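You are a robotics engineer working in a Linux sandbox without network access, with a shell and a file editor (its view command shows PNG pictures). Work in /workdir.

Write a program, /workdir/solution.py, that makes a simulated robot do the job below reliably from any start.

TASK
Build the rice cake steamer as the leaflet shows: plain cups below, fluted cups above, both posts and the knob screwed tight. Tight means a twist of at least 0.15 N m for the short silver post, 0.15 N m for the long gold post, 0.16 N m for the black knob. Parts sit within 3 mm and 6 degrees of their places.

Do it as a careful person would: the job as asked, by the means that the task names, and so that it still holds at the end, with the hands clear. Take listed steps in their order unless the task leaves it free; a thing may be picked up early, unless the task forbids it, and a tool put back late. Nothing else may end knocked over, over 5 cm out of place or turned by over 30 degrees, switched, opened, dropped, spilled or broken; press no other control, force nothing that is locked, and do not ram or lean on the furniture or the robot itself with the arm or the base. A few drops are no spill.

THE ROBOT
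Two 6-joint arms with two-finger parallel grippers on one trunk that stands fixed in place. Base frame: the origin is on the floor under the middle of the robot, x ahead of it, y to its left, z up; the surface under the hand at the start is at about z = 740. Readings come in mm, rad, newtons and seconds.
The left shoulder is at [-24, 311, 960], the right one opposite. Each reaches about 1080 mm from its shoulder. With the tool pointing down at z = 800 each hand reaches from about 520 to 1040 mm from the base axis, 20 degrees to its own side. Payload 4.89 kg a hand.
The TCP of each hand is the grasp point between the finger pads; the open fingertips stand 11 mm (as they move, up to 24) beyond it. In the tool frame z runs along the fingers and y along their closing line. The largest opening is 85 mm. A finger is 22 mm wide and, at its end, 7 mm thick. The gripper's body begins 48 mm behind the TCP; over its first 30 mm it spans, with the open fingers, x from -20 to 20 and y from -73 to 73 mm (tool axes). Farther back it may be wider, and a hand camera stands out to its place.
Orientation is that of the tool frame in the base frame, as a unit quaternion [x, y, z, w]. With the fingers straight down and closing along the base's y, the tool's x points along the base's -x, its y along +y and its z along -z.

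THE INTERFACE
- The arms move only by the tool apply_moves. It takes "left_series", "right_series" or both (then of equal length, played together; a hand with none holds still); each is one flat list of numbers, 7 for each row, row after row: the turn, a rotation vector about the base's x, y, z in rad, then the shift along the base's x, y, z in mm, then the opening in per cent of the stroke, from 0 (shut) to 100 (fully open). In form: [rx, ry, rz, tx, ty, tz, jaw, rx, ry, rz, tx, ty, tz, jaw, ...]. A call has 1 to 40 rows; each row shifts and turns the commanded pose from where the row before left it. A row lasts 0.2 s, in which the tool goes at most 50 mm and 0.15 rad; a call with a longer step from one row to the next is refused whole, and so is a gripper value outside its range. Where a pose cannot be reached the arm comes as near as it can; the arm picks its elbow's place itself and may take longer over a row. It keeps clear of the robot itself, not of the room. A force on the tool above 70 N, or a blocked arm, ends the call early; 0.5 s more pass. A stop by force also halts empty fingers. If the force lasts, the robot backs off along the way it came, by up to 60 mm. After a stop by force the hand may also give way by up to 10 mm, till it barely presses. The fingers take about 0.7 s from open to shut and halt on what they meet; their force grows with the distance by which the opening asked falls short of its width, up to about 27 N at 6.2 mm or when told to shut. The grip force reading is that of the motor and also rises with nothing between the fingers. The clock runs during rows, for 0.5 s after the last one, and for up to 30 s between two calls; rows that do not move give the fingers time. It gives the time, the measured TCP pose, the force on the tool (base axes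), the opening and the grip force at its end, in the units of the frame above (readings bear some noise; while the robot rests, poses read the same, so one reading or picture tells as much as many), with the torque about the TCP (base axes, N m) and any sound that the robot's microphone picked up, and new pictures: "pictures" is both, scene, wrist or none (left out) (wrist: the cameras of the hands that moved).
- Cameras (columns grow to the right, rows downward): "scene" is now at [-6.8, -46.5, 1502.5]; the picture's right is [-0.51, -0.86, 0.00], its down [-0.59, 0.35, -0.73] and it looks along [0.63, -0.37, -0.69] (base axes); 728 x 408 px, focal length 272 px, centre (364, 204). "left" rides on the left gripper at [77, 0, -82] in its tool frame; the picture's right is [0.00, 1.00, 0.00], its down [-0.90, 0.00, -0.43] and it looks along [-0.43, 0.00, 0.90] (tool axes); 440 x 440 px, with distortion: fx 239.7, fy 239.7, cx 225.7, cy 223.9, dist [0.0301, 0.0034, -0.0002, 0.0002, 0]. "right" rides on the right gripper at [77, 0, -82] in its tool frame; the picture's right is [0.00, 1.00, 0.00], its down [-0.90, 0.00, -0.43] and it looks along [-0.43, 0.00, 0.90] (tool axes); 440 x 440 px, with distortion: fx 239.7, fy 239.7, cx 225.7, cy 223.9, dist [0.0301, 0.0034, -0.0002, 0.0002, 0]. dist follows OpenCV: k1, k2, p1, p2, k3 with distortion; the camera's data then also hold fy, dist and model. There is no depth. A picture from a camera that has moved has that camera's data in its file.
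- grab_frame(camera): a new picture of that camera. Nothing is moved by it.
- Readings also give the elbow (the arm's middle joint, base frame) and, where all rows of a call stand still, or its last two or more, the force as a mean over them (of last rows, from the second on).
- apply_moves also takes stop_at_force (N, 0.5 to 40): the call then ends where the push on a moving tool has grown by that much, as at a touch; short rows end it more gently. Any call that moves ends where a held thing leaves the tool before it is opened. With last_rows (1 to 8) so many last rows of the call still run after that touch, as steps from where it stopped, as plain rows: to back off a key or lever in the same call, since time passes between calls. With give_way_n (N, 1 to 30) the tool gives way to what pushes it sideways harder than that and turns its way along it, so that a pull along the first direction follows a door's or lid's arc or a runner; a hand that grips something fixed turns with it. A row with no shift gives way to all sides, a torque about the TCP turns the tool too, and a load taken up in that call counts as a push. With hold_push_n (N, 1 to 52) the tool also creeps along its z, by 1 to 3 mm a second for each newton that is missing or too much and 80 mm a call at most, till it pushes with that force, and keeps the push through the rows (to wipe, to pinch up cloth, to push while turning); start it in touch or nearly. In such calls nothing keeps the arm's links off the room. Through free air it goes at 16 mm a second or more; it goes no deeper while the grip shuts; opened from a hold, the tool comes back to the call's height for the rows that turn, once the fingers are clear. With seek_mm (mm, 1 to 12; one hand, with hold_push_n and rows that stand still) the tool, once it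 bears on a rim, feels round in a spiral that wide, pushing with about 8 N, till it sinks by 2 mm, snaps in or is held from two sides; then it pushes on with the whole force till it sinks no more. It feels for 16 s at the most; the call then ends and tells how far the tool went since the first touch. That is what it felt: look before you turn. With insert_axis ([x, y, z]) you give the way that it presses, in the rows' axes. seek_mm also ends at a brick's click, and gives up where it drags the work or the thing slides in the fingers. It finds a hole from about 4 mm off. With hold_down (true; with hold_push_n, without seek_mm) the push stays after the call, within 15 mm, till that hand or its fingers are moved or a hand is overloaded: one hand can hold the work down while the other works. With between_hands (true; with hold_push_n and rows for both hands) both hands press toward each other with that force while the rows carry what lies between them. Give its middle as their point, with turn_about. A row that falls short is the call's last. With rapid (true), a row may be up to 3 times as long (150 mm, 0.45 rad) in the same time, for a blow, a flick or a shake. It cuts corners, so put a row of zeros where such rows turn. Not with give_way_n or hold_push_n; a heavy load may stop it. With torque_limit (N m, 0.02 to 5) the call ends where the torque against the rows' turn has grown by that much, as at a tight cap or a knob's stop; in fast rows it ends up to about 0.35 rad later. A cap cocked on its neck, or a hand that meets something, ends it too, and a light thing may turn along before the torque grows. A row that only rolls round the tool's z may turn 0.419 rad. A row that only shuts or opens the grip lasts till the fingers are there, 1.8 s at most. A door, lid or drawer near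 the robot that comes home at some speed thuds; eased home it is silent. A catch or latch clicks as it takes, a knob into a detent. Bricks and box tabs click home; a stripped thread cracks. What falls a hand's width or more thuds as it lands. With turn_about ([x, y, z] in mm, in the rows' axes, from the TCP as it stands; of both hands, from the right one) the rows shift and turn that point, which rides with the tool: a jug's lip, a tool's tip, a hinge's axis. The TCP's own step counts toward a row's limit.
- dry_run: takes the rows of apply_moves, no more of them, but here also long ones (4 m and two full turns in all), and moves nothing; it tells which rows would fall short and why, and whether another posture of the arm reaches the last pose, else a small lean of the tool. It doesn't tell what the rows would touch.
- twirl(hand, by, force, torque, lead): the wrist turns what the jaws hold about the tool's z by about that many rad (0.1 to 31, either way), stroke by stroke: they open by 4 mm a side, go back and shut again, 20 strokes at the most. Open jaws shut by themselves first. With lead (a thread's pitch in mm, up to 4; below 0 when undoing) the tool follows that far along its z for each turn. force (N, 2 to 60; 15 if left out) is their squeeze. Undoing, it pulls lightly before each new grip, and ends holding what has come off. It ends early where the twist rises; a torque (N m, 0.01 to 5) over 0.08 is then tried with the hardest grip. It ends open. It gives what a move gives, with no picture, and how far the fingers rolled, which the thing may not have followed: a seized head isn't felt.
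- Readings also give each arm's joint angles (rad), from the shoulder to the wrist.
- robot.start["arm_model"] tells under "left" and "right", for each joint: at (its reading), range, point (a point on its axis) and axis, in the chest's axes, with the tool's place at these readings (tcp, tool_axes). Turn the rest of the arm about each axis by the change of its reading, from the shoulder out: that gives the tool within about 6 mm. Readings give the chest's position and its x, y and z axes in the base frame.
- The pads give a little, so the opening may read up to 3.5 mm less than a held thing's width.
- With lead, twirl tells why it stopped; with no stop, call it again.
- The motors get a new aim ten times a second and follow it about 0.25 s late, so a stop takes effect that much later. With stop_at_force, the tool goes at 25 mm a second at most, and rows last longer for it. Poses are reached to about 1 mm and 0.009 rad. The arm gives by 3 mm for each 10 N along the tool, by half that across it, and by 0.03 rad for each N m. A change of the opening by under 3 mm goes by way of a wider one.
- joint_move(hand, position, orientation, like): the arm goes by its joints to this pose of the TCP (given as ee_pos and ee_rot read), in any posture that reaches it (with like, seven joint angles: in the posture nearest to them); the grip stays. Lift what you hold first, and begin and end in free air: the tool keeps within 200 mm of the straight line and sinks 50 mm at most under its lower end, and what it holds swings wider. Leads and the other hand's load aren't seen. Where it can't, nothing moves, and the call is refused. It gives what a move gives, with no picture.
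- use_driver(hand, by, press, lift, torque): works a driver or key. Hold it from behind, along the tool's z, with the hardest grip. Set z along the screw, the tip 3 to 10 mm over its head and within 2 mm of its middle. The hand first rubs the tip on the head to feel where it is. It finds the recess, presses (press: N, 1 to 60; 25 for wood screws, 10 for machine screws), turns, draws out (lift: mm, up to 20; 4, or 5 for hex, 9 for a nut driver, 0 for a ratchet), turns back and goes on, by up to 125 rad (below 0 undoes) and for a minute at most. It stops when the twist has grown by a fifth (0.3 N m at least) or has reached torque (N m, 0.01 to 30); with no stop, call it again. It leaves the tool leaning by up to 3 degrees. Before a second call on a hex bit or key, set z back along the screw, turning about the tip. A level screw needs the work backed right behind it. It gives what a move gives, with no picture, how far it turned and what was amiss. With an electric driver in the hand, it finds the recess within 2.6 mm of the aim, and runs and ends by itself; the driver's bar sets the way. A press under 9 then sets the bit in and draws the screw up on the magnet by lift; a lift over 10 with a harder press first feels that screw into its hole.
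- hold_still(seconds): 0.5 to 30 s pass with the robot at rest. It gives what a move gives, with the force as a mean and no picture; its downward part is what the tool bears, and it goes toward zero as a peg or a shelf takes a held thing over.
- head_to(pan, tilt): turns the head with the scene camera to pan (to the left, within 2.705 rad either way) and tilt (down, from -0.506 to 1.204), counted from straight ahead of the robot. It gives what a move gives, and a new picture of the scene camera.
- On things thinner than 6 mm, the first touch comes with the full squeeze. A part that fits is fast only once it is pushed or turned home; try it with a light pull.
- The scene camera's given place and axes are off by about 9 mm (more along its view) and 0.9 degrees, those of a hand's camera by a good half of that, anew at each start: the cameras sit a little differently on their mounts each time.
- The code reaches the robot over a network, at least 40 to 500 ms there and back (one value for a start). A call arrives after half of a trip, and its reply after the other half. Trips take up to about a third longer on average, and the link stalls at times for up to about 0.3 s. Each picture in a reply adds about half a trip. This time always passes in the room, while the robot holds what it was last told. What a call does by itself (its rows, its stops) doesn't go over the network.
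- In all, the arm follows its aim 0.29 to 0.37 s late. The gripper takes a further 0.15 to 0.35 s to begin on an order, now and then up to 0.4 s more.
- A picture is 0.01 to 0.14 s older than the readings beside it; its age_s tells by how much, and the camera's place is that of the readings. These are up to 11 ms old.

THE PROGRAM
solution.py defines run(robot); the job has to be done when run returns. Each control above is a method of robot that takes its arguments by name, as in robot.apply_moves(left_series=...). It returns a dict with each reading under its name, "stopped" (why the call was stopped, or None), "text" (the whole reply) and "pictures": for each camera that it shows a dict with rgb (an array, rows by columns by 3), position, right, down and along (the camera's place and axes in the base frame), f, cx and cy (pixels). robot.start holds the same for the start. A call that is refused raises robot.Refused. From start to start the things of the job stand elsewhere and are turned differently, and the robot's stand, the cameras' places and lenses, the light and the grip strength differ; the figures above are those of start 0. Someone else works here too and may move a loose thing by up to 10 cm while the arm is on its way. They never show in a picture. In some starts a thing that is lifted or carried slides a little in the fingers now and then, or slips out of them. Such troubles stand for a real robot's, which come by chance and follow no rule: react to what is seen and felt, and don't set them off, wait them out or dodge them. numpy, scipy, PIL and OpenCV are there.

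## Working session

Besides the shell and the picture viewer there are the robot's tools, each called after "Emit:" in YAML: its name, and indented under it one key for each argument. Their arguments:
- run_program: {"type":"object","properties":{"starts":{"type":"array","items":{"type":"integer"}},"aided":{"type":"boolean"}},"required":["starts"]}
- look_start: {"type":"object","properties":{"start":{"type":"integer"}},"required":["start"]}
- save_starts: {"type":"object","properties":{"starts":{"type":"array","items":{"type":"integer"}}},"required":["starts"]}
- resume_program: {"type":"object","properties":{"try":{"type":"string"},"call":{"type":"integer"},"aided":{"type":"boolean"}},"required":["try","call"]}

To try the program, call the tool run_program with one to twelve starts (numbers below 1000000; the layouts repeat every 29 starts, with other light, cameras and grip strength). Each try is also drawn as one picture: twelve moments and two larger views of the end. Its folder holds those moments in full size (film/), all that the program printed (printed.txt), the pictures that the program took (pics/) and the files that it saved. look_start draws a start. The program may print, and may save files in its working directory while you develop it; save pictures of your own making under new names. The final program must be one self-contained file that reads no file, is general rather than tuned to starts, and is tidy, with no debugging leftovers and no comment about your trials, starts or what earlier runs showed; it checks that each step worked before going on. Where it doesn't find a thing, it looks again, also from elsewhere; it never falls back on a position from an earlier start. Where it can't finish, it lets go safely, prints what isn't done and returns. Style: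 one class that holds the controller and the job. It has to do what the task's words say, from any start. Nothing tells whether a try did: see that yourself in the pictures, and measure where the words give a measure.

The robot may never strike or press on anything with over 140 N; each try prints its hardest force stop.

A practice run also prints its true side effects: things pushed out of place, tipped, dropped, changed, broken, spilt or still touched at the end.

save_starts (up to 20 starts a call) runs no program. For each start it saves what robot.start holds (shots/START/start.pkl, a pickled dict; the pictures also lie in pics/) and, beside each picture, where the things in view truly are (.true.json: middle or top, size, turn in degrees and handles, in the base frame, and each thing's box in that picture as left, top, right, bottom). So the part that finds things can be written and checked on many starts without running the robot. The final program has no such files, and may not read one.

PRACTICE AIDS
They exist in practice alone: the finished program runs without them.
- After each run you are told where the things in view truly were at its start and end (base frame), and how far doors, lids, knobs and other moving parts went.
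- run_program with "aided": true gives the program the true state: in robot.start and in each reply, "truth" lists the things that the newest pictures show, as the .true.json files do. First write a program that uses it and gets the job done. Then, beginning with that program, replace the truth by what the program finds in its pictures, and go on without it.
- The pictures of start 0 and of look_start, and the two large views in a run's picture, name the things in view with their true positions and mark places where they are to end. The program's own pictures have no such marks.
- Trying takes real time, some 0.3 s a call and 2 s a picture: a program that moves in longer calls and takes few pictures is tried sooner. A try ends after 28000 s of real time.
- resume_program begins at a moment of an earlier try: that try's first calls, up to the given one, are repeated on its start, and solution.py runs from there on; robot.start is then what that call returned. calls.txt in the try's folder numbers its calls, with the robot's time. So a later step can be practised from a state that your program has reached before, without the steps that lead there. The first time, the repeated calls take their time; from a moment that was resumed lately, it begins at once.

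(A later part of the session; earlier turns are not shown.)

```bash
cd /workdir && sed -n 420,820p main.py
```

```text
        return mask

    def beside_stack(self, view):
        """Which pixels neither the gripper nor the steamer hides."""
        mask = self.unhidden(view)
        if self.axis is not None:
            rings = [circle(KINDS['pan'].radius + 1, KINDS['pan'].face), circle(8, self.rod_top + 3),
                     circle(self.disc.radius + 1, self.disc.face + 14)]
            self.blank(mask, view, np.vstack(rings) + np.append(self.axis, self.table))
        return mask

    @staticmethod
    def sample(image, pixels):
        return cv2.remap(image, pixels.astype(np.float32), None, cv2.INTER_LINEAR)

    def look_at(self, xy, distance, yaw, pitch):
        """Takes a picture of a spot on the bench, leaning the hand out as far as the reach needs."""
        sight = LENS_PLACE + distance * np.array([-0.146, 0, 0.989])
        while True:
            place = np.append(xy, self.table) - attitude(yaw, pitch) @ sight
            if stretch(place, yaw, pitch) < FULL_STRETCH - 10 or pitch > 0.9:
                break
            pitch += 0.05
        self.travel(place, yaw, pitch)
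        return self.picture()

    # ------------------------------------------------------------------ recognising parts

    def on_bench(self, points):
        """How far points lie inside the bench's outline."""
        if self.bench is None:
            return np.full(points.shape[:-1], np.inf)
        return map_coordinates(self.bench.inside, field_cells(points), order=1)

    def from_foreign(self, points):
        """How far points lie from the things on the bench that are not part of the steamer."""
        return map_coordinates(self.bench.room, field_cells(points), order=1, mode='nearest')

    def top_view(self, views, masks, colour, height, centre, half, step):
        """Merges views on a level grid: where they show this colour, and where nothing in the way."""
        grid = level_grid(centre, self.table + height, half, step)
        alike, clear, weight = (np.zeros(grid.shape[:2], np.float32) for _ in range(3))
        for view, mask in zip(views, masks):
            lens, pixels = self.camera(view)[0], self.project(view, grid)
            behind = lens + (grid - lens) * (1 + height / (lens[2] - self.table - height))
            free = self.sample(mask, pixels) * (self.on_bench(behind) > 4)
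            share = free * (300 / np.linalg.norm(grid - lens, axis=-1)) ** 4
            same, bench = (self.sample(view.colours[name], pixels) for name in (colour, 'bench'))
            alike += share * same
            clear = np.maximum(clear, free * np.maximum(bench, 0.4 * (1 - same)))
            weight += share
        return Record(xy=grid[..., :2], alike=alike / (weight + 1e-6), clear=clear.astype(np.float32),
                      seen=(weight > 1e-4).astype(np.float32), possible=self.on_bench(grid) > 8)

    def likeness(self, views, masks, shape, centre, half, step):
        """For each spot of a grid, how well a part of this shape standing there fits the views."""
        top = self.top_view(views, masks, shape.colour, shape.face, centre, half, step)

        def mean(image, inner, outer):
            return local_mean(image, top.seen, annulus(inner, outer, step), 0.4 if shape.wide else 0.55)

        inner = shape.radius - 8 if shape.wide else 5 * (shape is KINDS['gold post'])
        solid = 0.8 if shape is KINDS['gold post'] else 1.0    # its stud hides some of its face
        halo = shape.radius + (4 if shape.colour == 'red' else 2)
        score = ramp(mean(top.alike, inner, shape.radius - 1.5), 0, solid) * mean(top.clear, halo, halo + 6)
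        if shape is KINDS['plate']:
            score *= ramp(mean(top.clear, 42, 62), 0.15, 0.35)
        elif shape is KINDS['cover'] or shape is KINDS['pan']:
            score *= ramp(mean(top.clear, 42, 62), 0.3, 0.1)
        return top.xy, score * top.possible

    def detect(self, views, centre, half, names, step=2.0):
        """The parts that stand in a square of the bench, best first."""
        masks = [self.beside_stack(view) for view in views]
        found = []
        for name in names:
            grid, score = self.likeness(views, masks, KINDS[name], centre, half, step)
            for i, j in np.argwhere((score == maximum_filter(score, 9)) & (score > (0.55 if KINDS[name].wide else 0.68))):
                found.append(Record(name=name, xy=grid[i, j], score=score[i, j]))
        kept = []
        if self.axis is not None:
            found = [part for part in found if gap(part.xy, self.axis) > KINDS['pan'].radius]
        for part in sorted(found, key=lambda p: -p.score - 0.3 * KINDS[p.name].wide):
            if all(gap(part.xy, other.xy) > KINDS[part.name].radius + KINDS[other.name].radius - 6 for other in kept):
                kept.append(part)
        return kept

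    def fallen_likeness(self, views, name, centre, half, step):
        """For each way and direction in which a small part may rest, a grid and how well it fits there."""
        shape, masks = KINDS[name], [self.beside_stack(view) for view in views]
        for way, height, outlines in resting_ways(name, step):
            top = self.top_view(views, masks, shape.colour, height, centre, half, step)
            coloured = top.possible * ramp(local_mean(top.alike, top.seen, annulus(0, 7, step)), 0.2, 0.5)
            for direction, outline in outlines.items():
                inside, outside = (step * cv2.distanceTransform(image, cv2.DIST_L2, 5) for image in (outline, 1 - outline))
                yield way, direction, top.xy, (
                    coloured * local_mean(top.seen - top.clear, top.seen, (inside > 0) & (inside < 6), 0.8)
                    * local_mean(top.clear, top.seen, (outside > 1) & (outside < 6), 0.8))

    def detect_fallen(self, views, name, centre, half, step):
        """The best match for a dropped small part, among the things that are not accounted for."""
        best, unknown = Record(score=0.0), None
        for way, direction, grid, score in self.fallen_likeness(views, name, centre, half, step):
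            if unknown is None:
                unknown = self.from_foreign(grid) > 5
                for other in filter(self.trusted, self.parts):
                    unknown &= np.linalg.norm(grid - other.xy, axis=-1) > KINDS[other.name].radius
            score = score * unknown
            if score.max() > best.score:
                xy = grid.reshape(-1, 2)[score.argmax()]
                best = Record(name=name, xy=xy, score=score.max(), way=way, direction=direction)
        return best

    def trace_edges(self, view):
        """For each pixel the distance and direction of the nearest lone edge that is not a known rim."""
        light = 100 * np.log(cv2.GaussianBlur(view.rgb, (0, 0), 1.0) + 15)
        dx, dy = (cv2.Sobel(light, cv2.CV_32F, *order) for order in ((1, 0), (0, 1)))
        free = np.pad(self.unhidden(view)[1:-1, 1:-1], 1)
        edges = cv2.Canny(dx.astype(np.int16), dy.astype(np.int16), 14, 28, L2gradient=True) * free
        edges *= cv2.blur(edges, (15, 15)) < 50
        discs = [('pan', self.axis, KINDS['pan'].face)] + [('plate', self.axis, height) for height in self.tiers]
        discs += [(p.name, p.xy, KINDS[p.name].face) for p in self.parts if KINDS[p.name].wide and self.trusted(p)]
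        for name, xy, height in discs:
            rim = self.project(view, circle(KINDS[name].radius, height) + np.append(xy, self.table))
            cv2.polylines(edges, [np.round(rim).astype(np.int32)], True, 0, 4)
        distance, nearest = distance_transform_edt(edges == 0, return_indices=True)
        across = np.angle(np.sum((dx + 1j * dy) ** 2, -1)) / 2
        return Record(view=view, free=free, distance=distance, across=across[tuple(nearest)])

    def guess_discs(self, edges, radius, random, count=200000):
        """Random poses (x, y, z, tilt_x, tilt_y) of a disc whose rim runs along an edge at one point."""
        rows, columns = random.choice(np.argwhere(edges.distance == edges.distance.min()), count).T
        lens, axes = self.camera(edges.view)
        flat = (np.c_[columns, rows] - edges.view.centre) / edges.view.focal
        rays, across = np.c_[flat, np.ones(count)] @ axes.T, along(edges.across[rows, columns]).T
        points = lens + rays * ((self.table + 200 * random.random(count) ** 2 - lens[2]) / rays[:, 2])[:, None]
        tilts = (1.3 * random.random(count) * along(2 * np.pi * random.random(count))).T
        normals = tilted(tilts)[..., 2]
        inward = np.cross(normals, np.cross(normals, np.c_[across, -np.sum(across * flat, 1)] @ axes.T))
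        inward *= (radius * random.choice([-1, 1], count) / np.linalg.norm(inward, axis=1))[:, None]
        return np.c_[points + inward, tilts]

    def disc_support(self, traces, poses, radius, slack):
        """For each pose of a grey disc, how much of its rim lies within slack pixels of an edge."""
        axes, support, seen = tilted(poses[:, 3:]), 0.0, 0.0
        rims = poses[:, None, :3] + circle(radius, 0, 24) @ axes.transpose(0, 2, 1)
        for edges in traces:
            sight = self.camera(edges.view)[0] - poses[:, :3]
            facing = ramp(np.sum(sight * axes[..., 2], 1) / np.linalg.norm(sight, axis=1), 0.1, 0.5)
            pixels = self.project(edges.view, rims)
            way = np.roll(pixels, 1, 1) - np.roll(pixels, -1, 1)
            cells = tuple(np.clip(np.round(pixels[..., ::-1]).astype(int), 0, np.subtract(edges.free.shape, 1)).T)
            astray = np.abs(np.cos(np.arctan2(way[..., 1], way[..., 0]).T - edges.across[cells]))
            met = edges.free[cells] * ramp(edges.distance[cells], slack, 0.5) * ramp(astray, 0.4, 0.2)
            grey = self.sample(edges.view.colours['grey'], 0.35 * pixels + 0.65 * pixels.mean(1, keepdims=True))
            support += facing * grey.mean(1) * met.mean(0)
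            seen += facing * edges.free[cells].mean(0)
        return support / (seen + 0.5)

    def detect_disc(self, views, name):
        """The best match for a dropped wide part, however it leans: the fittest of many guesses, bred on."""
        shape, random = KINDS[name], np.random.default_rng(0)
        traces = [self.trace_edges(view) for view in views]
        poses = np.vstack([self.guess_discs(edges, shape.radius, random) for edges in traces])
        for keep, slack in ((2000, 7), (600, 6), (300, 5), (200, 4), (100, 3), (50, 2.5), (50, 2), (20, 2), (1, 2)):
            low = poses[:, 2] - self.table - shape.radius * np.sin(np.hypot(*poses[:, 3:].T))
            over_stack = np.linalg.norm(poses[:, :2] - self.axis, axis=1) < KINDS['pan'].radius
            borne = (low > -4) & (low < np.where(over_stack, self.rod_top + 10, 30))
            poses = poses[borne & (self.from_foreign(poses) > 15) & (self.on_bench(poses) > 0)]
            if not len(poses):
                return Record(score=0.0)
            score = np.concatenate([self.disc_support(traces, batch, shape.radius, slack)
                                    for batch in np.array_split(poses, len(poses) // 8000 + 1)])
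            best = poses[np.argsort(-score)[:keep]]
            spread = random.random((8000, 1)) * (slack - 1.5) * [1, 1, 2, 0.015, 0.015]
            poses = np.vstack([best, random.normal(np.resize(best, spread.shape), spread)])
        normal = tilted(best[0, 3:])[:, 2]
        return Record(score=score.max(), xy=best[0, :2], foot=best[0, :3] - shape.face * normal,
                      tilt=np.hypot(*best[0, 3:]), downhill=heading(normal))

    def fit_rings(self, view, mask, rings, origin, axes=np.eye(3), channel=0, **ranges):
        """Fits rings about an origin to the edges in one colour channel of a picture.

        A ring is (radius, height, side), side being 1 if it is lighter inside, -1 if darker and 0 if
        either; of a ring below the origin only the near side counts. The keywords x, y, z, tilt_x,
        tilt_y and grow (of the radii) name what is free, and how far. Gives the pose found, and as
        support the share of the visible outline that lies on an edge.
        """
        local = np.vstack([circle(radius, height) for radius, height, _ in rings])
        radial = np.vstack([circle(1, 0) for _ in rings])
        sides = np.repeat([ring[2] for ring in rings], len(local) // len(rings))[:, None]
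        limits = np.array(list(ranges.values()), float)
        sight = self.camera(view)[0] - origin
        visible = (local[:, 2] >= 0) | (radial @ axes.T @ sight > 0.2 * np.linalg.norm(sight))

        def pose(values):
            free = dict(zip(ranges, values))
            x, y, z, tilt_x, tilt_y, grow = (free.get(key, 0.0) for key in ('x', 'y', 'z', 'tilt_x', 'tilt_y', 'grow'))
            return Record(origin=origin + axes @ [x, y, z], grow=grow, tilt=np.hypot(tilt_x, tilt_y), support=0.0,
                          axes=axes @ tilted([tilt_x, tilt_y]))

        def outline(values, offset=0.0):
            now = pose(values)
            return self.project(view, now.origin + (local + now.grow * radial + offset) @ now.axes.T)

        def misfit(values):
            return np.sum((outline(values) - pixels) * normal, 1)

        values = np.zeros(len(ranges))
        for search in (True, False, False):
            pixels = outline(values)
            normal = (outline(values, 0.1 * np.cross(UP, radial)) - pixels)[:, ::-1] * [1, -1]
            normal *= np.sign(np.sum((outline(values, 0.1 * radial) - pixels) * normal, 1))[:, None]
            normal /= np.linalg.norm(normal, axis=1)[:, None] + 1e-12
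            slopes = np.array([misfit(values + step) for step in np.diag(limits)])
            span = np.ceil(1 + np.abs(slopes).sum(0).max()) if search else 1.5
            line = pixels[:, None] + np.arange(-span - 0.5, span + 0.6, 0.25)[:, None] * normal[:, None]
            level = map_coordinates(view.rgb[..., channel], [line[..., 1], line[..., 0]], order=3, mode='nearest')
            free = (self.sample(mask, line) > 0.99) & visible[:, None]
            falls = (level[:, :-4] - level[:, 4:]) * (free[:, :-4] & free[:, 4:]) / (level.mean(1)[:, None] + 20)
            falls = np.where(sides == 0, np.abs(falls), falls * sides)
            if search:
                most = 20 if len(ranges) < 4 else 5
                ticks = [np.linspace(-1, 1, 2 * int(min(np.abs(slope).max() / 0.7, most)) + 3) for slope in slopes]
                trials = np.stack(np.meshgrid(*ticks), -1).reshape(-1, len(values))
                columns = np.clip(np.round((trials @ slopes + span) * 4).astype(int), 0, falls.shape[1] - 1)
                values = limits * trials[np.tanh(falls / 0.12)[np.arange(len(local)), columns].sum(1).argmax()]
                continue
            peak = falls.argmax(1)
            good = free.all(1) & (falls.max(1) > 0.035) & (peak > 0) & (peak < falls.shape[1] - 1)
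            if good.sum() < 8:
                return pose(values)
            result = least_squares(lambda v: (misfit(v) - (peak / 4 - span))[good], values,
                                   loss='cauchy', f_scale=0.5, x_scale=limits)
            values = result.x
        found = pose(values)
        found.support = np.sum(np.abs(result.fun) < 1.0) / max(free.all(1).sum(), 12)
        return found

    def measure(self, view, name, xy):
        """The exact place of a part that stands near xy, or None if its outline is not there."""
        shape, mask = KINDS[name], self.unhidden(view)
        if name == 'knob':
            grid, score = self.likeness([view], [mask], shape, xy, 30, 0.5)
            score[np.linalg.norm(grid - xy, axis=-1) > 6] = 0
            xy = grid[score > score.max() - 0.02].mean(0)
            return xy if score.max() > 0.7 and not self.knob_shows_bore(view, xy) else None
        rings = [(shape.radius, shape.face, 1)]
        if name in ('spacer', 'plate', 'cover'):
            rings.append((BORE, shape.top, -1))
        found = self.fit_rings(view, mask, rings, np.append(xy, self.table), x=4, y=4, grow=0.5)
        return found.origin[:2] if found.support > 0.45 and abs(found.grow) < 1.5 else None

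    def knob_shows_bore(self, view, xy):
        """Only its bore tells an upturned knob from one that stands."""
        grid = level_grid(xy, self.table + KINDS['knob'].top, 30, 0.5)
        light = self.sample(view.rgb.mean(2), self.project(view, grid)) + 10
        inside, around = (local_mean(light, np.ones_like(light), annulus(*radii, 0.5)) for radii in ((0, BORE), (5, 9)))
        return (inside / around)[np.linalg.norm(grid[..., :2] - xy, axis=-1) < 5].min() < 0.65

    def plate_turn(self, view, xy):
        """The direction of a hole of a plate that lies on the bench."""
        pixels = self.project(view, circle(HOLE_CIRCLE, 3, 180) + np.append(xy, self.table))[None]
        free, bench = self.sample(self.unhidden(view), pixels)[0], self.sample(view.colours['bench'], pixels)[0]
        waves = along(np.arange(180) * np.pi / 18)
        weights = np.linalg.lstsq(np.c_[waves.T, np.ones(180)] * free[:, None], bench * free, rcond=None)[0]
        return heading(weights) / 5

    # ------------------------------------------------------------------ calibration

    def plate_dots(self, view, xy):
        """The small holes of a plate near xy: their indices in DOTS, and their places as x + iy."""
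        grid = level_grid(xy, self.table + 3, 110, 0.4)
        pixels = self.project(view, grid)
        free = self.sample(cv2.erode(self.unhidden(view), np.ones((9, 9)), borderValue=0), pixels)
        light = np.log(self.sample(view.rgb.mean(2), pixels) + 10)
        depth = cv2.morphologyEx(light, cv2.MORPH_BLACKHAT, cv2.getStructuringElement(cv2.MORPH_ELLIPSE, (21, 21)))
        count, labels, stats, _ = cv2.connectedComponentsWithStats((depth > 0.35).astype(np.uint8))
        spots = []
        for i in range(1, count):
            if 40 < stats[i, 4] < 220 and stats[i, 2:4].max() < 20 and free[labels == i].min() > 0.9:
                patch = cv2.dilate((labels == i).astype(np.uint8), np.ones((3, 3))) > 0
                spots.append(np.average(grid[patch][:, :2], 0, 1 - np.exp(-depth[patch])) @ [1, 1j])
        spots, best, most = np.array(spots), None, 7
        for first in spots:
            for second in spots:
                scale = (second - first) / (DOTS[6] - DOTS[5])
                model = first + scale * (DOTS - DOTS[5])
                if 0.88 < abs(scale) < 1.12 and abs(model.mean() - xy @ [1, 1j]) < 40:
                    distance = np.abs(model[:, None] - spots)
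                    met = distance.min(1) < 2.5
                    if met.sum() > most:
                        most = met.sum()
                        best = Record(index=np.flatnonzero(met), spots=spots[distance.argmin(1)[met]],
                                      centre=model.mean(), turn=np.angle(scale))
        return best

    def calibrate(self, xy):
        """Finds how the camera sits on the hand, from the small holes of a plate seen from all round."""
        radial = heading(xy - SHOULDER[:2])
        sightings = []
        for turn, pitch, distance in ((0, 0, 240), (1.3, 0, 230), (0, 0.5, 250), (-1.3, 0, 230), (-0.3, 0, 185)):
            view = self.look_at(xy, distance, radial + turn, pitch)
            dots = self.plate_dots(view, xy)
            if dots:
                sightings.append((view, dots))
        if len(sightings) < 4:
            return False
        first = sightings[0][1]
        pairs = []
        for view, dots in sightings:
            steps = int(np.round((dots.turn - first.turn) / PITCH))
            spots = np.c_[dots.spots.real, dots.spots.imag, np.full(len(dots.spots), self.table + 3)]
            pairs.append((view, DOTS[dots.index] * np.exp(1j * PITCH * steps), self.project(view, spots)))

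        def misfit(values):
            errors = [[(values[2] - self.table) * 2]]
            for view, model, pixels in pairs:
                turned = model * np.exp(1j * values[3])
                points = values[:3] + np.c_[turned.real, turned.imag, np.full(len(model), 3)]
                errors.append((self.project(view, points, values[4:]) - pixels).ravel())
            return np.concatenate(errors)

        result = least_squares(misfit, [first.centre.real, first.centre.imag, self.table, first.turn, *self.mount],
                               loss='soft_l1', f_scale=0.3, x_scale='jac')
        if np.std(result.fun) > 0.45:
            return False
        self.table, self.mount = result.x[2], result.x[4:]
        return True

    # ------------------------------------------------------------------ the map of the bench

    def survey(self, twist):
        """Pictures of the whole field from above; twist swings all the viewpoints round the shoulder."""
        self.opening = STROKE
        spots = [(reach, np.radians(degrees) + twist) for reach, degrees in SURVEY]
        return [self.look_at(SHOULDER[:2] + reach * along(angle), 400, angle + 2 * twist, -0.15) for reach, angle in spots]

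    def chart(self, views):
        """Finds the bench's outline, the parts on it and the foreign things."""
        grid = level_grid(FIELD_CENTRE, self.table, FIELD_HALF, 4)
        shown = [self.sample(view.colours['bench'] * self.unhidden(view), self.project(view, grid)) for view in views]
        green = (np.max(shown, 0) > 0.4).astype(np.uint8)
        _, labels, stats, _ = cv2.connectedComponentsWithStats(cv2.morphologyEx(green, cv2.MORPH_OPEN, np.ones((5, 5))))
        rows, columns = np.nonzero((labels > 0) & (stats[labels, 4] >= stats[1:, 4].max(initial=0) / 20))
        outline = np.zeros_like(green)
        if len(rows):
            cv2.fillConvexPoly(outline, cv2.convexHull(np.c_[columns, rows].astype(np.int32)), 1)
        self.bench = Record(inside=4 * cv2.distanceTransform(outline, cv2.DIST_L2, 5), spots=grid[..., :2].reshape(-1, 2))
        self.parts = self.detect(views, FIELD_CENTRE, FIELD_HALF, KINDS)
        free = cv2.morphologyEx(green, cv2.MORPH_CLOSE, np.ones((5, 5))) | (self.bench.inside < 14)
        for part in self.parts:
            free[np.linalg.norm(grid[..., :2] - part.xy, axis=-1) < KINDS[part.name].radius + 20] = 1
        self.bench.room = 4 * cv2.distanceTransform(free, cv2.DIST_L2, 5)

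    def take_note(self, view, xy):
        """Brings the map up to date with the parts that a picture shows round a spot."""
        lens = self.camera(view)[0]
        for new in self.detect([view], xy, 200, LOOSE):
            if gap(new.xy, lens) > 0.5 * (lens[2] - self.table):
                new.score = min(new.score, SURE - 0.01)    # seen at a slant, one thing looks like another
            old = next((p for p in self.parts if p.name == new.name and gap(p.xy, new.xy) < KINDS[p.name].radius), None)
            if old and new.score > min(old.score, SURE - 0.02):
                old.xy, old.score = new.xy, max(old.score, new.score)
            elif not old and (new.score > SURE - 0.02 or gap(new.xy, xy) < 15):
                self.parts.append(new)

    def look_round(self, xy):
        self.opening = STROKE
        self.take_note(self.look_at(xy, 360, heading(xy - SHOULDER[:2]), -0.1), xy)

    def missed(self, part):
        return sum(miss.name == part.name and gap(miss.xy, part.xy) < 15 for miss in self.misses)

    def trusted(self, part):
        return part.score > SURE and not self.missed(part)

    def forget_misses(self, xy):
        self.misses = [miss for miss in self.misses if gap(miss.xy, xy) > 25]

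    def prepare(self):
        """Parks the left arm, calibrates the camera and finds the pan and the parts."""
        way = LEFT_REST - self.state['left_ee_pos']
        count = int(np.linalg.norm(way) / 35) + 1
        self.state = self.robot.apply_moves(left_series=[0, 0, 0, *map(float, way / count), 100] * count)
        calibrated = False
        for twist in (0.0, 0.12, -0.12):
            views = self.survey(twist)
            if not calibrated:
                plates = self.detect(views, FIELD_CENTRE, FIELD_HALF, ['plate'], 4.0)[:2]
                calibrated = any(self.calibrate(p.xy) for p in sorted(plates, key=lambda p: gap(p.xy, SHOULDER)))
            self.chart(views)
            pans = [part for part in self.parts if part.name == 'pan']
            if calibrated and pans:
                self.axis, self.facing = pans[0].xy, heading(pans[0].xy)
                self.parts = [part for part in self.parts if part.name != 'pan']
                return
        raise LookupError('the pan and a plate were not both found')

    # ------------------------------------------------------------------ picking up and putting down
```

```bash
cd /workdir && sed -n 820,1150p main.py
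```

```text
    def clearance(self, part, place, axes, opening):
        """The least distance between the hand, here and on its way down, and all things but this part."""
        points = place + hand_points(opening) @ axes.T
        pillars = [(self.axis, KINDS['pan'].radius, KINDS['pan'].face), (self.axis, 12, self.rod_top),
                   (self.axis, self.disc.radius, self.disc.face + 18)]
        for other in self.parts:
            if part is None or gap(other.xy, part.xy) > KINDS[part.name].radius + 5:
                shape = KINDS[other.name]
                pillars += [(other.xy, shape.radius, shape.face + 6), (other.xy, min(13, shape.radius), shape.top)]
                if other.name == 'cover':
                    pillars.append((other.xy, 50, 18))
        things = [(np.linalg.norm(points[:, :2] - xy, axis=1) - radius, top) for xy, radius, top in pillars]
        if part is None:
            things.append((self.from_foreign(points) - 4, 35))
        return min(np.maximum(distance, points[:, 2] - self.table - top).min() for distance, top in things)

    def grasp_place(self, name, xy, yaw, pitch):
        """Where the tool stands to hold a part; a leaning hand takes it with the corner of its pads."""
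        shape, axes = KINDS[name], attitude(yaw, pitch)
        tip = tip_length(shape.width)
        corner = 11 * np.clip(pitch / 0.78, -1, 1)
        contact = np.append(xy, self.table + shape.grasp - tip + (11 - abs(corner)) * abs(np.sin(pitch)))
        return contact - axes @ [corner, 0, tip]

    @staticmethod
    def leaning_yaw(xy, pitch):
        """The yaw at which a hand with this pitch has its wrist towards the shoulder."""
        return heading(xy - SHOULDER[:2]) + (0.25 - np.pi if pitch < -0.1 else 0.0)

    def plan_grasp(self, part):
        """Yaw and pitch for a grasp: upright if it can be reached, and clear of the neighbours."""
        upright = [(self.facing + turn, 0.0) for turn in np.arange(-1.6, 1.61, 0.1)]
        leaning = [(self.leaning_yaw(part.xy, -lean) + turn, -lean)
                   for lean in np.arange(0.2, 0.95, 0.05) for turn in (0, 0.2, 0.4)]
        blocked = [grasp.yaw for grasp in self.blocked if gap(grasp.xy, part.xy) < 10]
        best, merit = None, -np.inf
        for yaw, pitch in upright + leaning:
            place = self.grasp_place(part.name, part.xy, yaw, pitch)
            if stretch(place + 20 * UP, yaw, pitch) < FULL_STRETCH - 3:
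                room = self.clearance(part, place, attitude(yaw, pitch), KINDS[part.name].width + 16)
                value = min(room, 14) + min(room - 3, 0) * 10 - (30 - 10 * pitch if pitch else 3 * abs(yaw - self.facing))
                value -= 15 * sum(abs(wrap(yaw - old, np.pi)) < 0.5 for old in blocked)
                if value > merit:
                    best, merit = (yaw, pitch), value
        return best

    def pick(self, part):
        """One attempt to take a part from where the map has it; tells whether it is in the hand."""
        shape, plan = KINDS[part.name], self.plan_grasp(part)
        if plan is None:
            return False
        yaw, pitch = plan
        back = attitude(yaw, pitch / 2)[:, 2] / attitude(yaw, pitch / 2)[2, 2]
        self.opening = STROKE if shape.wide else shape.width + 16
        self.travel(self.grasp_place(part.name, part.xy, yaw, pitch) + back * (118 - shape.grasp), yaw, pitch)
        view = self.picture()
        self.take_note(view, part.xy)
        xy = self.measure(view, part.name, part.xy)
        if xy is None:
            return False
        turn = self.plate_turn(view, xy) if part.name == 'plate' else 0.0
        place = self.grasp_place(part.name, xy, yaw, pitch)
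        self.opening = shape.width + 16
        self.move((place + back * (shape.top - shape.grasp + 30), yaw, pitch))
        touched = self.shift(place - self.aim, 4, stop_at_force=5)
        if touched:
            self.blocked.append(Record(xy=xy, yaw=yaw))
        again = None if touched else self.measure(self.picture(), part.name, xy)
        if again is None or gap(again, xy) > 2.5 or abs(self.grip(0) - shape.width) > 3:
            self.grip(shape.width + 16)
            self.shift(back * 40, 10)
            return False
        foot = self.axes.T @ (np.append(xy, self.table) - self.tcp) * [1, 0, 1]
        self.take_hold(part.name, foot, self.angles[1], turn - self.angles[0])
        self.parts = [other for other in self.parts if other is not part]
        self.shift(back * 12, 6)
        return True

    def close_at(self, place, width):
        """Lowers the open fingers to a place, or until they touch, and shuts them on a thing of about this width."""
        if self.shift(place - self.aim, 3, stop_at_force=4):
            self.shift(UP * (tip_length(width) - tip_length(self.opening) + 1))
        return self.grip(0)

    def take_hold(self, name, foot, lean, turn=0.0):
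        """Notes a load: its foot in tool axes, the pitch at which it is upright, and its turn from the yaw."""
        self.held = Record(name=name, foot=foot, lean=lean, turn=turn,
                           width=min(self.state['right_width'], KINDS[name].width))

    def check_hold(self, view):
        """Makes sure that the load has not slid or tipped in the fingers."""
        name, shape = self.held.name, KINDS[self.held.name]
        if name == 'knob' or not self.picky:
            return
        if shape.wide:
            rings = [(shape.radius, 0, 0), (BORE, shape.top - shape.face, -1)]
        else:
            rings = [(shape.radius - 0.3, 0, 0), (shape.foot, -shape.face, 0)]
        axes = view.axes * [1, -1, -1]
        origin = self.foot() + axes[:, 2] * shape.face
        channel = 2 * (shape.colour in ('gold', 'red'))
        found = self.fit_rings(view, self.unhidden(view), rings, origin, axes, channel, x=2, z=4, tilt_x=0.13, tilt_y=0.13)
        if found.support < 0.4 or np.linalg.norm(found.origin - origin) > 4.5 or found.tilt > np.radians(5):
            raise RuntimeError(f'the {name} has shifted in the fingers')

    def let_go(self, rise):
        """Opens the fingers just enough to be free, and lifts them."""
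        self.held = None
        self.grip(min(self.state['right_width'] + 10, STROKE))
        self.shift(UP * rise, 15)

    def set_aside(self, swing=0.0):
        """Puts the load on a free spot in front of the pan, within an upright hand's reach; swing turns it."""
        name, pitch, spots = self.held.name, self.held.lean, self.bench.spots
        shape = KINDS[name]
        room = np.minimum(self.bench.room, self.bench.inside).ravel()
        room = np.minimum(room, np.linalg.norm(spots - self.axis, axis=1) - KINDS['pan'].radius - 15)
        for other in self.parts:
            room = np.minimum(room, np.linalg.norm(spots - other.xy, axis=1) - KINDS[other.name].radius)
        merit = np.interp(room - shape.radius, [-100, 0, 35], [-600, 0, 35])
        merit -= 0.04 * np.linalg.norm(spots - self.tcp[:2], axis=1)
        for miss in self.misses[-3:]:    # something that was not recognised may lie there
            merit -= np.maximum(0, shape.radius + 50 - np.linalg.norm(spots - miss.xy, axis=1))
        reach = np.linalg.norm(spots - SHOULDER[:2], axis=1)
        merit[(reach > 870) | (reach < 500 + 60 * abs(pitch))] = -np.inf
        merit[np.linalg.norm(spots, axis=1) > np.linalg.norm(self.axis) - 20] = -np.inf
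        options = []
        for index in np.argsort(-merit)[:1200:15]:
            yaw = self.leaning_yaw(spots[index], pitch) + swing
            place = np.append(spots[index], self.table) - attitude(yaw, pitch) @ self.held.foot
            room = self.clearance(None, place, attitude(yaw, pitch), self.state['right_width'] + 10)
            options.append((merit[index] + np.interp(room, [-50, 3, 10], [-500, 9, 30]), spots[index], place, yaw))
        _, xy, place, yaw = max(options, key=lambda option: option[0])
        self.travel(np.append(place[:2], max(self.safe_height([place])[0], place[2] + 20)), yaw, pitch)
        early = self.shift(place + 16 * UP - self.aim, 4, stop_at_force=5)
        down = not self.picky if early else self.shift(UP * (place[2] - 24 - self.aim[2]), 1.8, stop_at_force=2.5)
        if not down:
            self.misses.append(Record(name=name, xy=xy))
            raise RuntimeError(f'the {name} does not come down on the bench')
        self.let_go(shape.top + 10)
        self.parts.append(Record(name=name, xy=xy, score=1.0))
        self.forget_misses(xy)

    def plan_rescue(self, name, found, failed):
        """How to grip a small part so that setting it down brings it nearer to standing.

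        Where the hand cannot lean as far as a turn needs, the part is only moved to a better place.
        The yaws at which a grip has failed are shunned.
        """
        shape = KINDS[name]
        slope, middle, height = lying_pose(shape)
        forward, backward = 0.61, 0.61 + slope - np.pi / 2
        directions = found.direction + np.radians(np.arange(0, 360, 15))
        depth, grasps = 0.0, [(direction, 0.0, 0.0, 0) for direction in directions]
        if found.way == 'lying':
            depth = min(10.0, height - 7.5)
            grasps += [(direction, 0.0, 0.0, ahead) for direction in directions for ahead in (-6, 6)]
            grasps += [(found.direction + np.pi, forward, backward, 0), (found.direction, backward, forward, 0)]
        elif found.way == 'upturned':
            height = shape.top - shape.face + 3
            grasps += [(direction, forward, backward, 0) for direction in directions]
        else:
            height = shape.top + 2
        neutral, plans = heading(found.xy - SHOULDER[:2]) - 0.2, []
        for direction, pitch, lean, ahead in grasps:
            yaw = neutral + wrap(direction - neutral)
            offset, width = 0.0, shape.width
            if found.way == 'lying' and not pitch:
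                offset, width = between_pads(shape, found.direction, yaw, ahead)
            contact, axes = np.append(found.xy + offset, self.table + height), attitude(yaw, pitch)
            place = contact - axes[:, 2] * (tip_length(width) - depth)
            place[2] += max(0.0, 1.5 + 11 * abs(np.sin(pitch)) + depth * np.cos(pitch) - height)
            wrist = place - 242 * axes[:, 2]
            if abs(yaw - neutral) > 2.8 or stretch(place + 60 * UP, yaw, pitch) > FULL_STRETCH or pitch and gap(wrist, SHOULDER) < 310:
                continue
            if found.way == 'heaped':
                foot = place - UP * (shape.grasp + 8)
            elif not pitch:
                foot = contact - UP * height
            elif found.way == 'upturned':
                foot = contact - axes @ attitude(yaw, lean).T @ UP * shape.radius
            else:
                foot = contact - middle * np.append(np.cos(slope) * along(found.direction), np.sin(slope))
            opening = min(width + 17, STROKE)
            merit = min(self.clearance(None, place, axes, opening), np.linalg.norm(self.axis) + 125 - gap(wrist, [0, 0]), 8)
            merit += 5 + pitch if pitch else -0.3 * (abs(yaw - neutral) + abs(ahead)) - 0.1 * abs(width - shape.width)
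            merit -= 15 * any(abs(wrap(yaw - old, np.pi)) < 0.3 for old in failed)
            outward = wrap(found.direction - yaw)    # its top should come to point sideways or at the robot
            swing = np.copysign(max(0, 1.9 - abs(outward)), outward) * (found.way == 'lying' and not pitch)
            plans.append(Record(place=place, yaw=yaw, pitch=pitch, lean=lean, foot=foot, width=width, opening=opening,
                                swing=swing, merit=merit, last=found.way == 'heaped' or found.way == 'lying' and pitch))
        return max(plans, key=lambda plan: plan.merit, default=None)

    def stand_up(self, name, xy):
        """Handles a small part that lies near xy, on its side, upturned or on other things, until it stands."""
        shape, failed = KINDS[name], []
        for _ in range(7):
            self.opening = STROKE
            view = self.look_at(xy, 220, heading(xy - SHOULDER[:2]), -0.146)
            found = self.detect_fallen([view], name, xy, shape.radius + 55, 0.7)
            if found.score < 0.62 or len(failed) > 1:
                return
            aslant, xy = gap(found.xy, xy) > 30, found.xy
            if aslant:
                continue
            self.parts = [part for part in self.parts if gap(part.xy, xy) > 20]
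            if name == 'knob' and found.way == 'upturned' and self.picky and not self.missed(found):
                if not self.knob_shows_bore(view, xy):
                    self.parts.append(Record(name=name, xy=xy, score=1.0))
                    return
            plan = self.plan_rescue(name, found, failed)
            if plan is None:
                return
            self.opening = plan.opening
            self.travel(np.append(plan.place[:2], self.safe_height([plan.place])), plan.yaw, plan.pitch)
            if not min(plan.width, shape.width) - 7 < self.close_at(plan.place, plan.width) < plan.width + 7:
                self.let_go(45)
                failed.append(plan.yaw)
                continue
            self.forget_misses(xy)
            self.misses.append(Record(name=name, xy=xy))
            self.take_hold(name, self.axes.T @ (plan.foot - plan.place) * [1, 0, 1], plan.lean)
            self.shift(UP * 12, 6)
            self.set_aside(plan.swing)
            if plan.last:
                return
            xy, failed = self.parts.pop().xy, []

    def grip_hub(self, name, found):
        """Grips a tilted wide part across its hub, with an upright hand; tells whether it is held."""
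        shape, plans = KINDS[name], []
        neutral, slope = heading(found.xy - SHOULDER[:2]) - 0.2, np.sin(found.tilt)
        for direction, lean in ((found.downhill + np.pi, -found.tilt), (found.downhill, found.tilt)):
            yaw = neutral + np.clip(wrap(direction - neutral), -2.8, 2.8)
            deeper = [np.sign(lean) * 5 * slope, 0, 1]    # the pads reach past the middle of a steep hub
            foot = attitude(0, lean).T @ (self.table * UP - self.grasp_place(name, [0, 0], 0, lean) - deeper)
            place = found.foot - attitude(yaw, 0) @ foot
            merit = min(self.clearance(None, place, attitude(yaw, 0), shape.width + 20), 8) - 2 * abs(yaw - neutral)
            if lean < 0.55:    # else the camera would meet the part
                plans.append((merit, place, yaw, lean, foot))
        _, place, yaw, lean, foot = max(plans, key=lambda plan: plan[0])
        self.opening = shape.width + 20
        over = max(self.safe_height([place])[0], place[2] + shape.radius * slope + 30)
        self.travel(np.append(place[:2], over), yaw, 0.0)
        if abs(self.close_at(place, shape.width) - shape.width) > 7:
            self.let_go(shape.radius * slope + 30)
            return False
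        lean = max(lean, -0.96)    # the hand can lean no further, so the part may come down on its rim
        sag = 10 + shape.radius * np.sin(found.tilt - abs(lean))
        self.take_hold(name, foot - attitude(0, lean).T @ UP * sag, lean)
        return True

    def lay_flat(self, name, xy):
        """Handles a wide part that was dropped near xy until it lies flat on the bench."""
        for _ in range(4):
            self.opening = STROKE
            radial = heading(xy - SHOULDER[:2])
            views = [self.look_at(xy, 400, radial + turn, pitch) for turn, pitch in ((1.3, 0.3), (0, 0.1), (-1.3, 0.3))]
            found = self.detect_disc(views, name)
            if found.score < 0.22:
                return
            aslant, xy = gap(found.xy, xy) > 120, found.xy
            if found.tilt < 0.05 and found.foot[2] < self.table + 4:
                self.look_round(xy)
                return
            self.parts = [part for part in self.parts if part.name != name or gap(part.xy, xy) > 30]
            if not aslant and self.grip_hub(name, found):
                self.misses.append(Record(name=name, xy=xy))
                self.shift(UP * 20, 4)
                self.set_aside()
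                return

    def rescue(self, name, views):
        """Looks for a dropped part of this kind, and stands it on the bench again."""
        if KINDS[name].wide:
            found = self.detect_disc(views, name)
            if found.score > 0.18:
                self.lay_flat(name, found.xy)
        else:
            found = self.detect_fallen(views, name, FIELD_CENTRE, FIELD_HALF, 2.0)
            if found.score > 0.4:
                self.stand_up(name, found.xy)

    def fetch(self, name):
        """Takes a part of this kind with an upright hand, looking for it anew if it has been moved."""
        twists = [0.0, 0.12, -0.12, 0.05]
        for _ in range(20):
            known = [p for p in self.parts if p.name == name and self.missed(p) <= 5 - len(twists)]
            if known:
                part = min(known, key=lambda p: gap(p.xy, SHOULDER) + 1000 * self.missed(p) + 1000 * (p.score < SURE) * (2 - p.score))
                doubtful = part.score < SURE and not self.missed(part)
                if doubtful or not self.pick(part):
                    self.check_pan()
                    self.misses.append(Record(name=name, xy=part.xy))
                    self.parts = [other for other in self.parts if other is not part]
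                    self.look_round(part.xy)
                elif abs(self.held.lean) > 0.1:
                    self.set_aside()
                else:
                    return
            elif twists:
                views = self.survey(twists.pop(0))
                self.parts = self.detect(views, FIELD_CENTRE, FIELD_HALF, LOOSE)
                if not any(p.name == name and self.trusted(p) for p in self.parts):
                    self.rescue(name, views)
            else:
                break
        raise LookupError(f'no {name} could be picked up')

    # ------------------------------------------------------------------ the rod

    def find_stack(self):
        """Looks down on the stack, with an empty hand, and measures where its rod is."""
        self.opening = STROKE
        for higher in (0, 0, 90, 90):
            place = np.append(self.axis + 45 * along(self.facing), self.table + self.disc.face + 170 + higher)
            self.travel(place, self.facing, 0.0)
            view = self.picture()
            mask = self.unhidden(view)
            found = self.fit_rings(view, mask, [(self.disc.radius, self.disc.face, 1)], np.append(self.axis, self.table),
                                   x=9, y=9, grow=0.7)
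            if found.support > 0.6:
                self.axis = view.axis = found.origin[:2]
                self.last_look = view
                return view
            grid, score = self.likeness([view], [mask], self.disc, self.axis, 220, 2.0)
            if score.max() > 0.35:
                self.axis = grid.reshape(-1, 2)[score.argmax()]
        raise RuntimeError('the pan is not to be seen')
```

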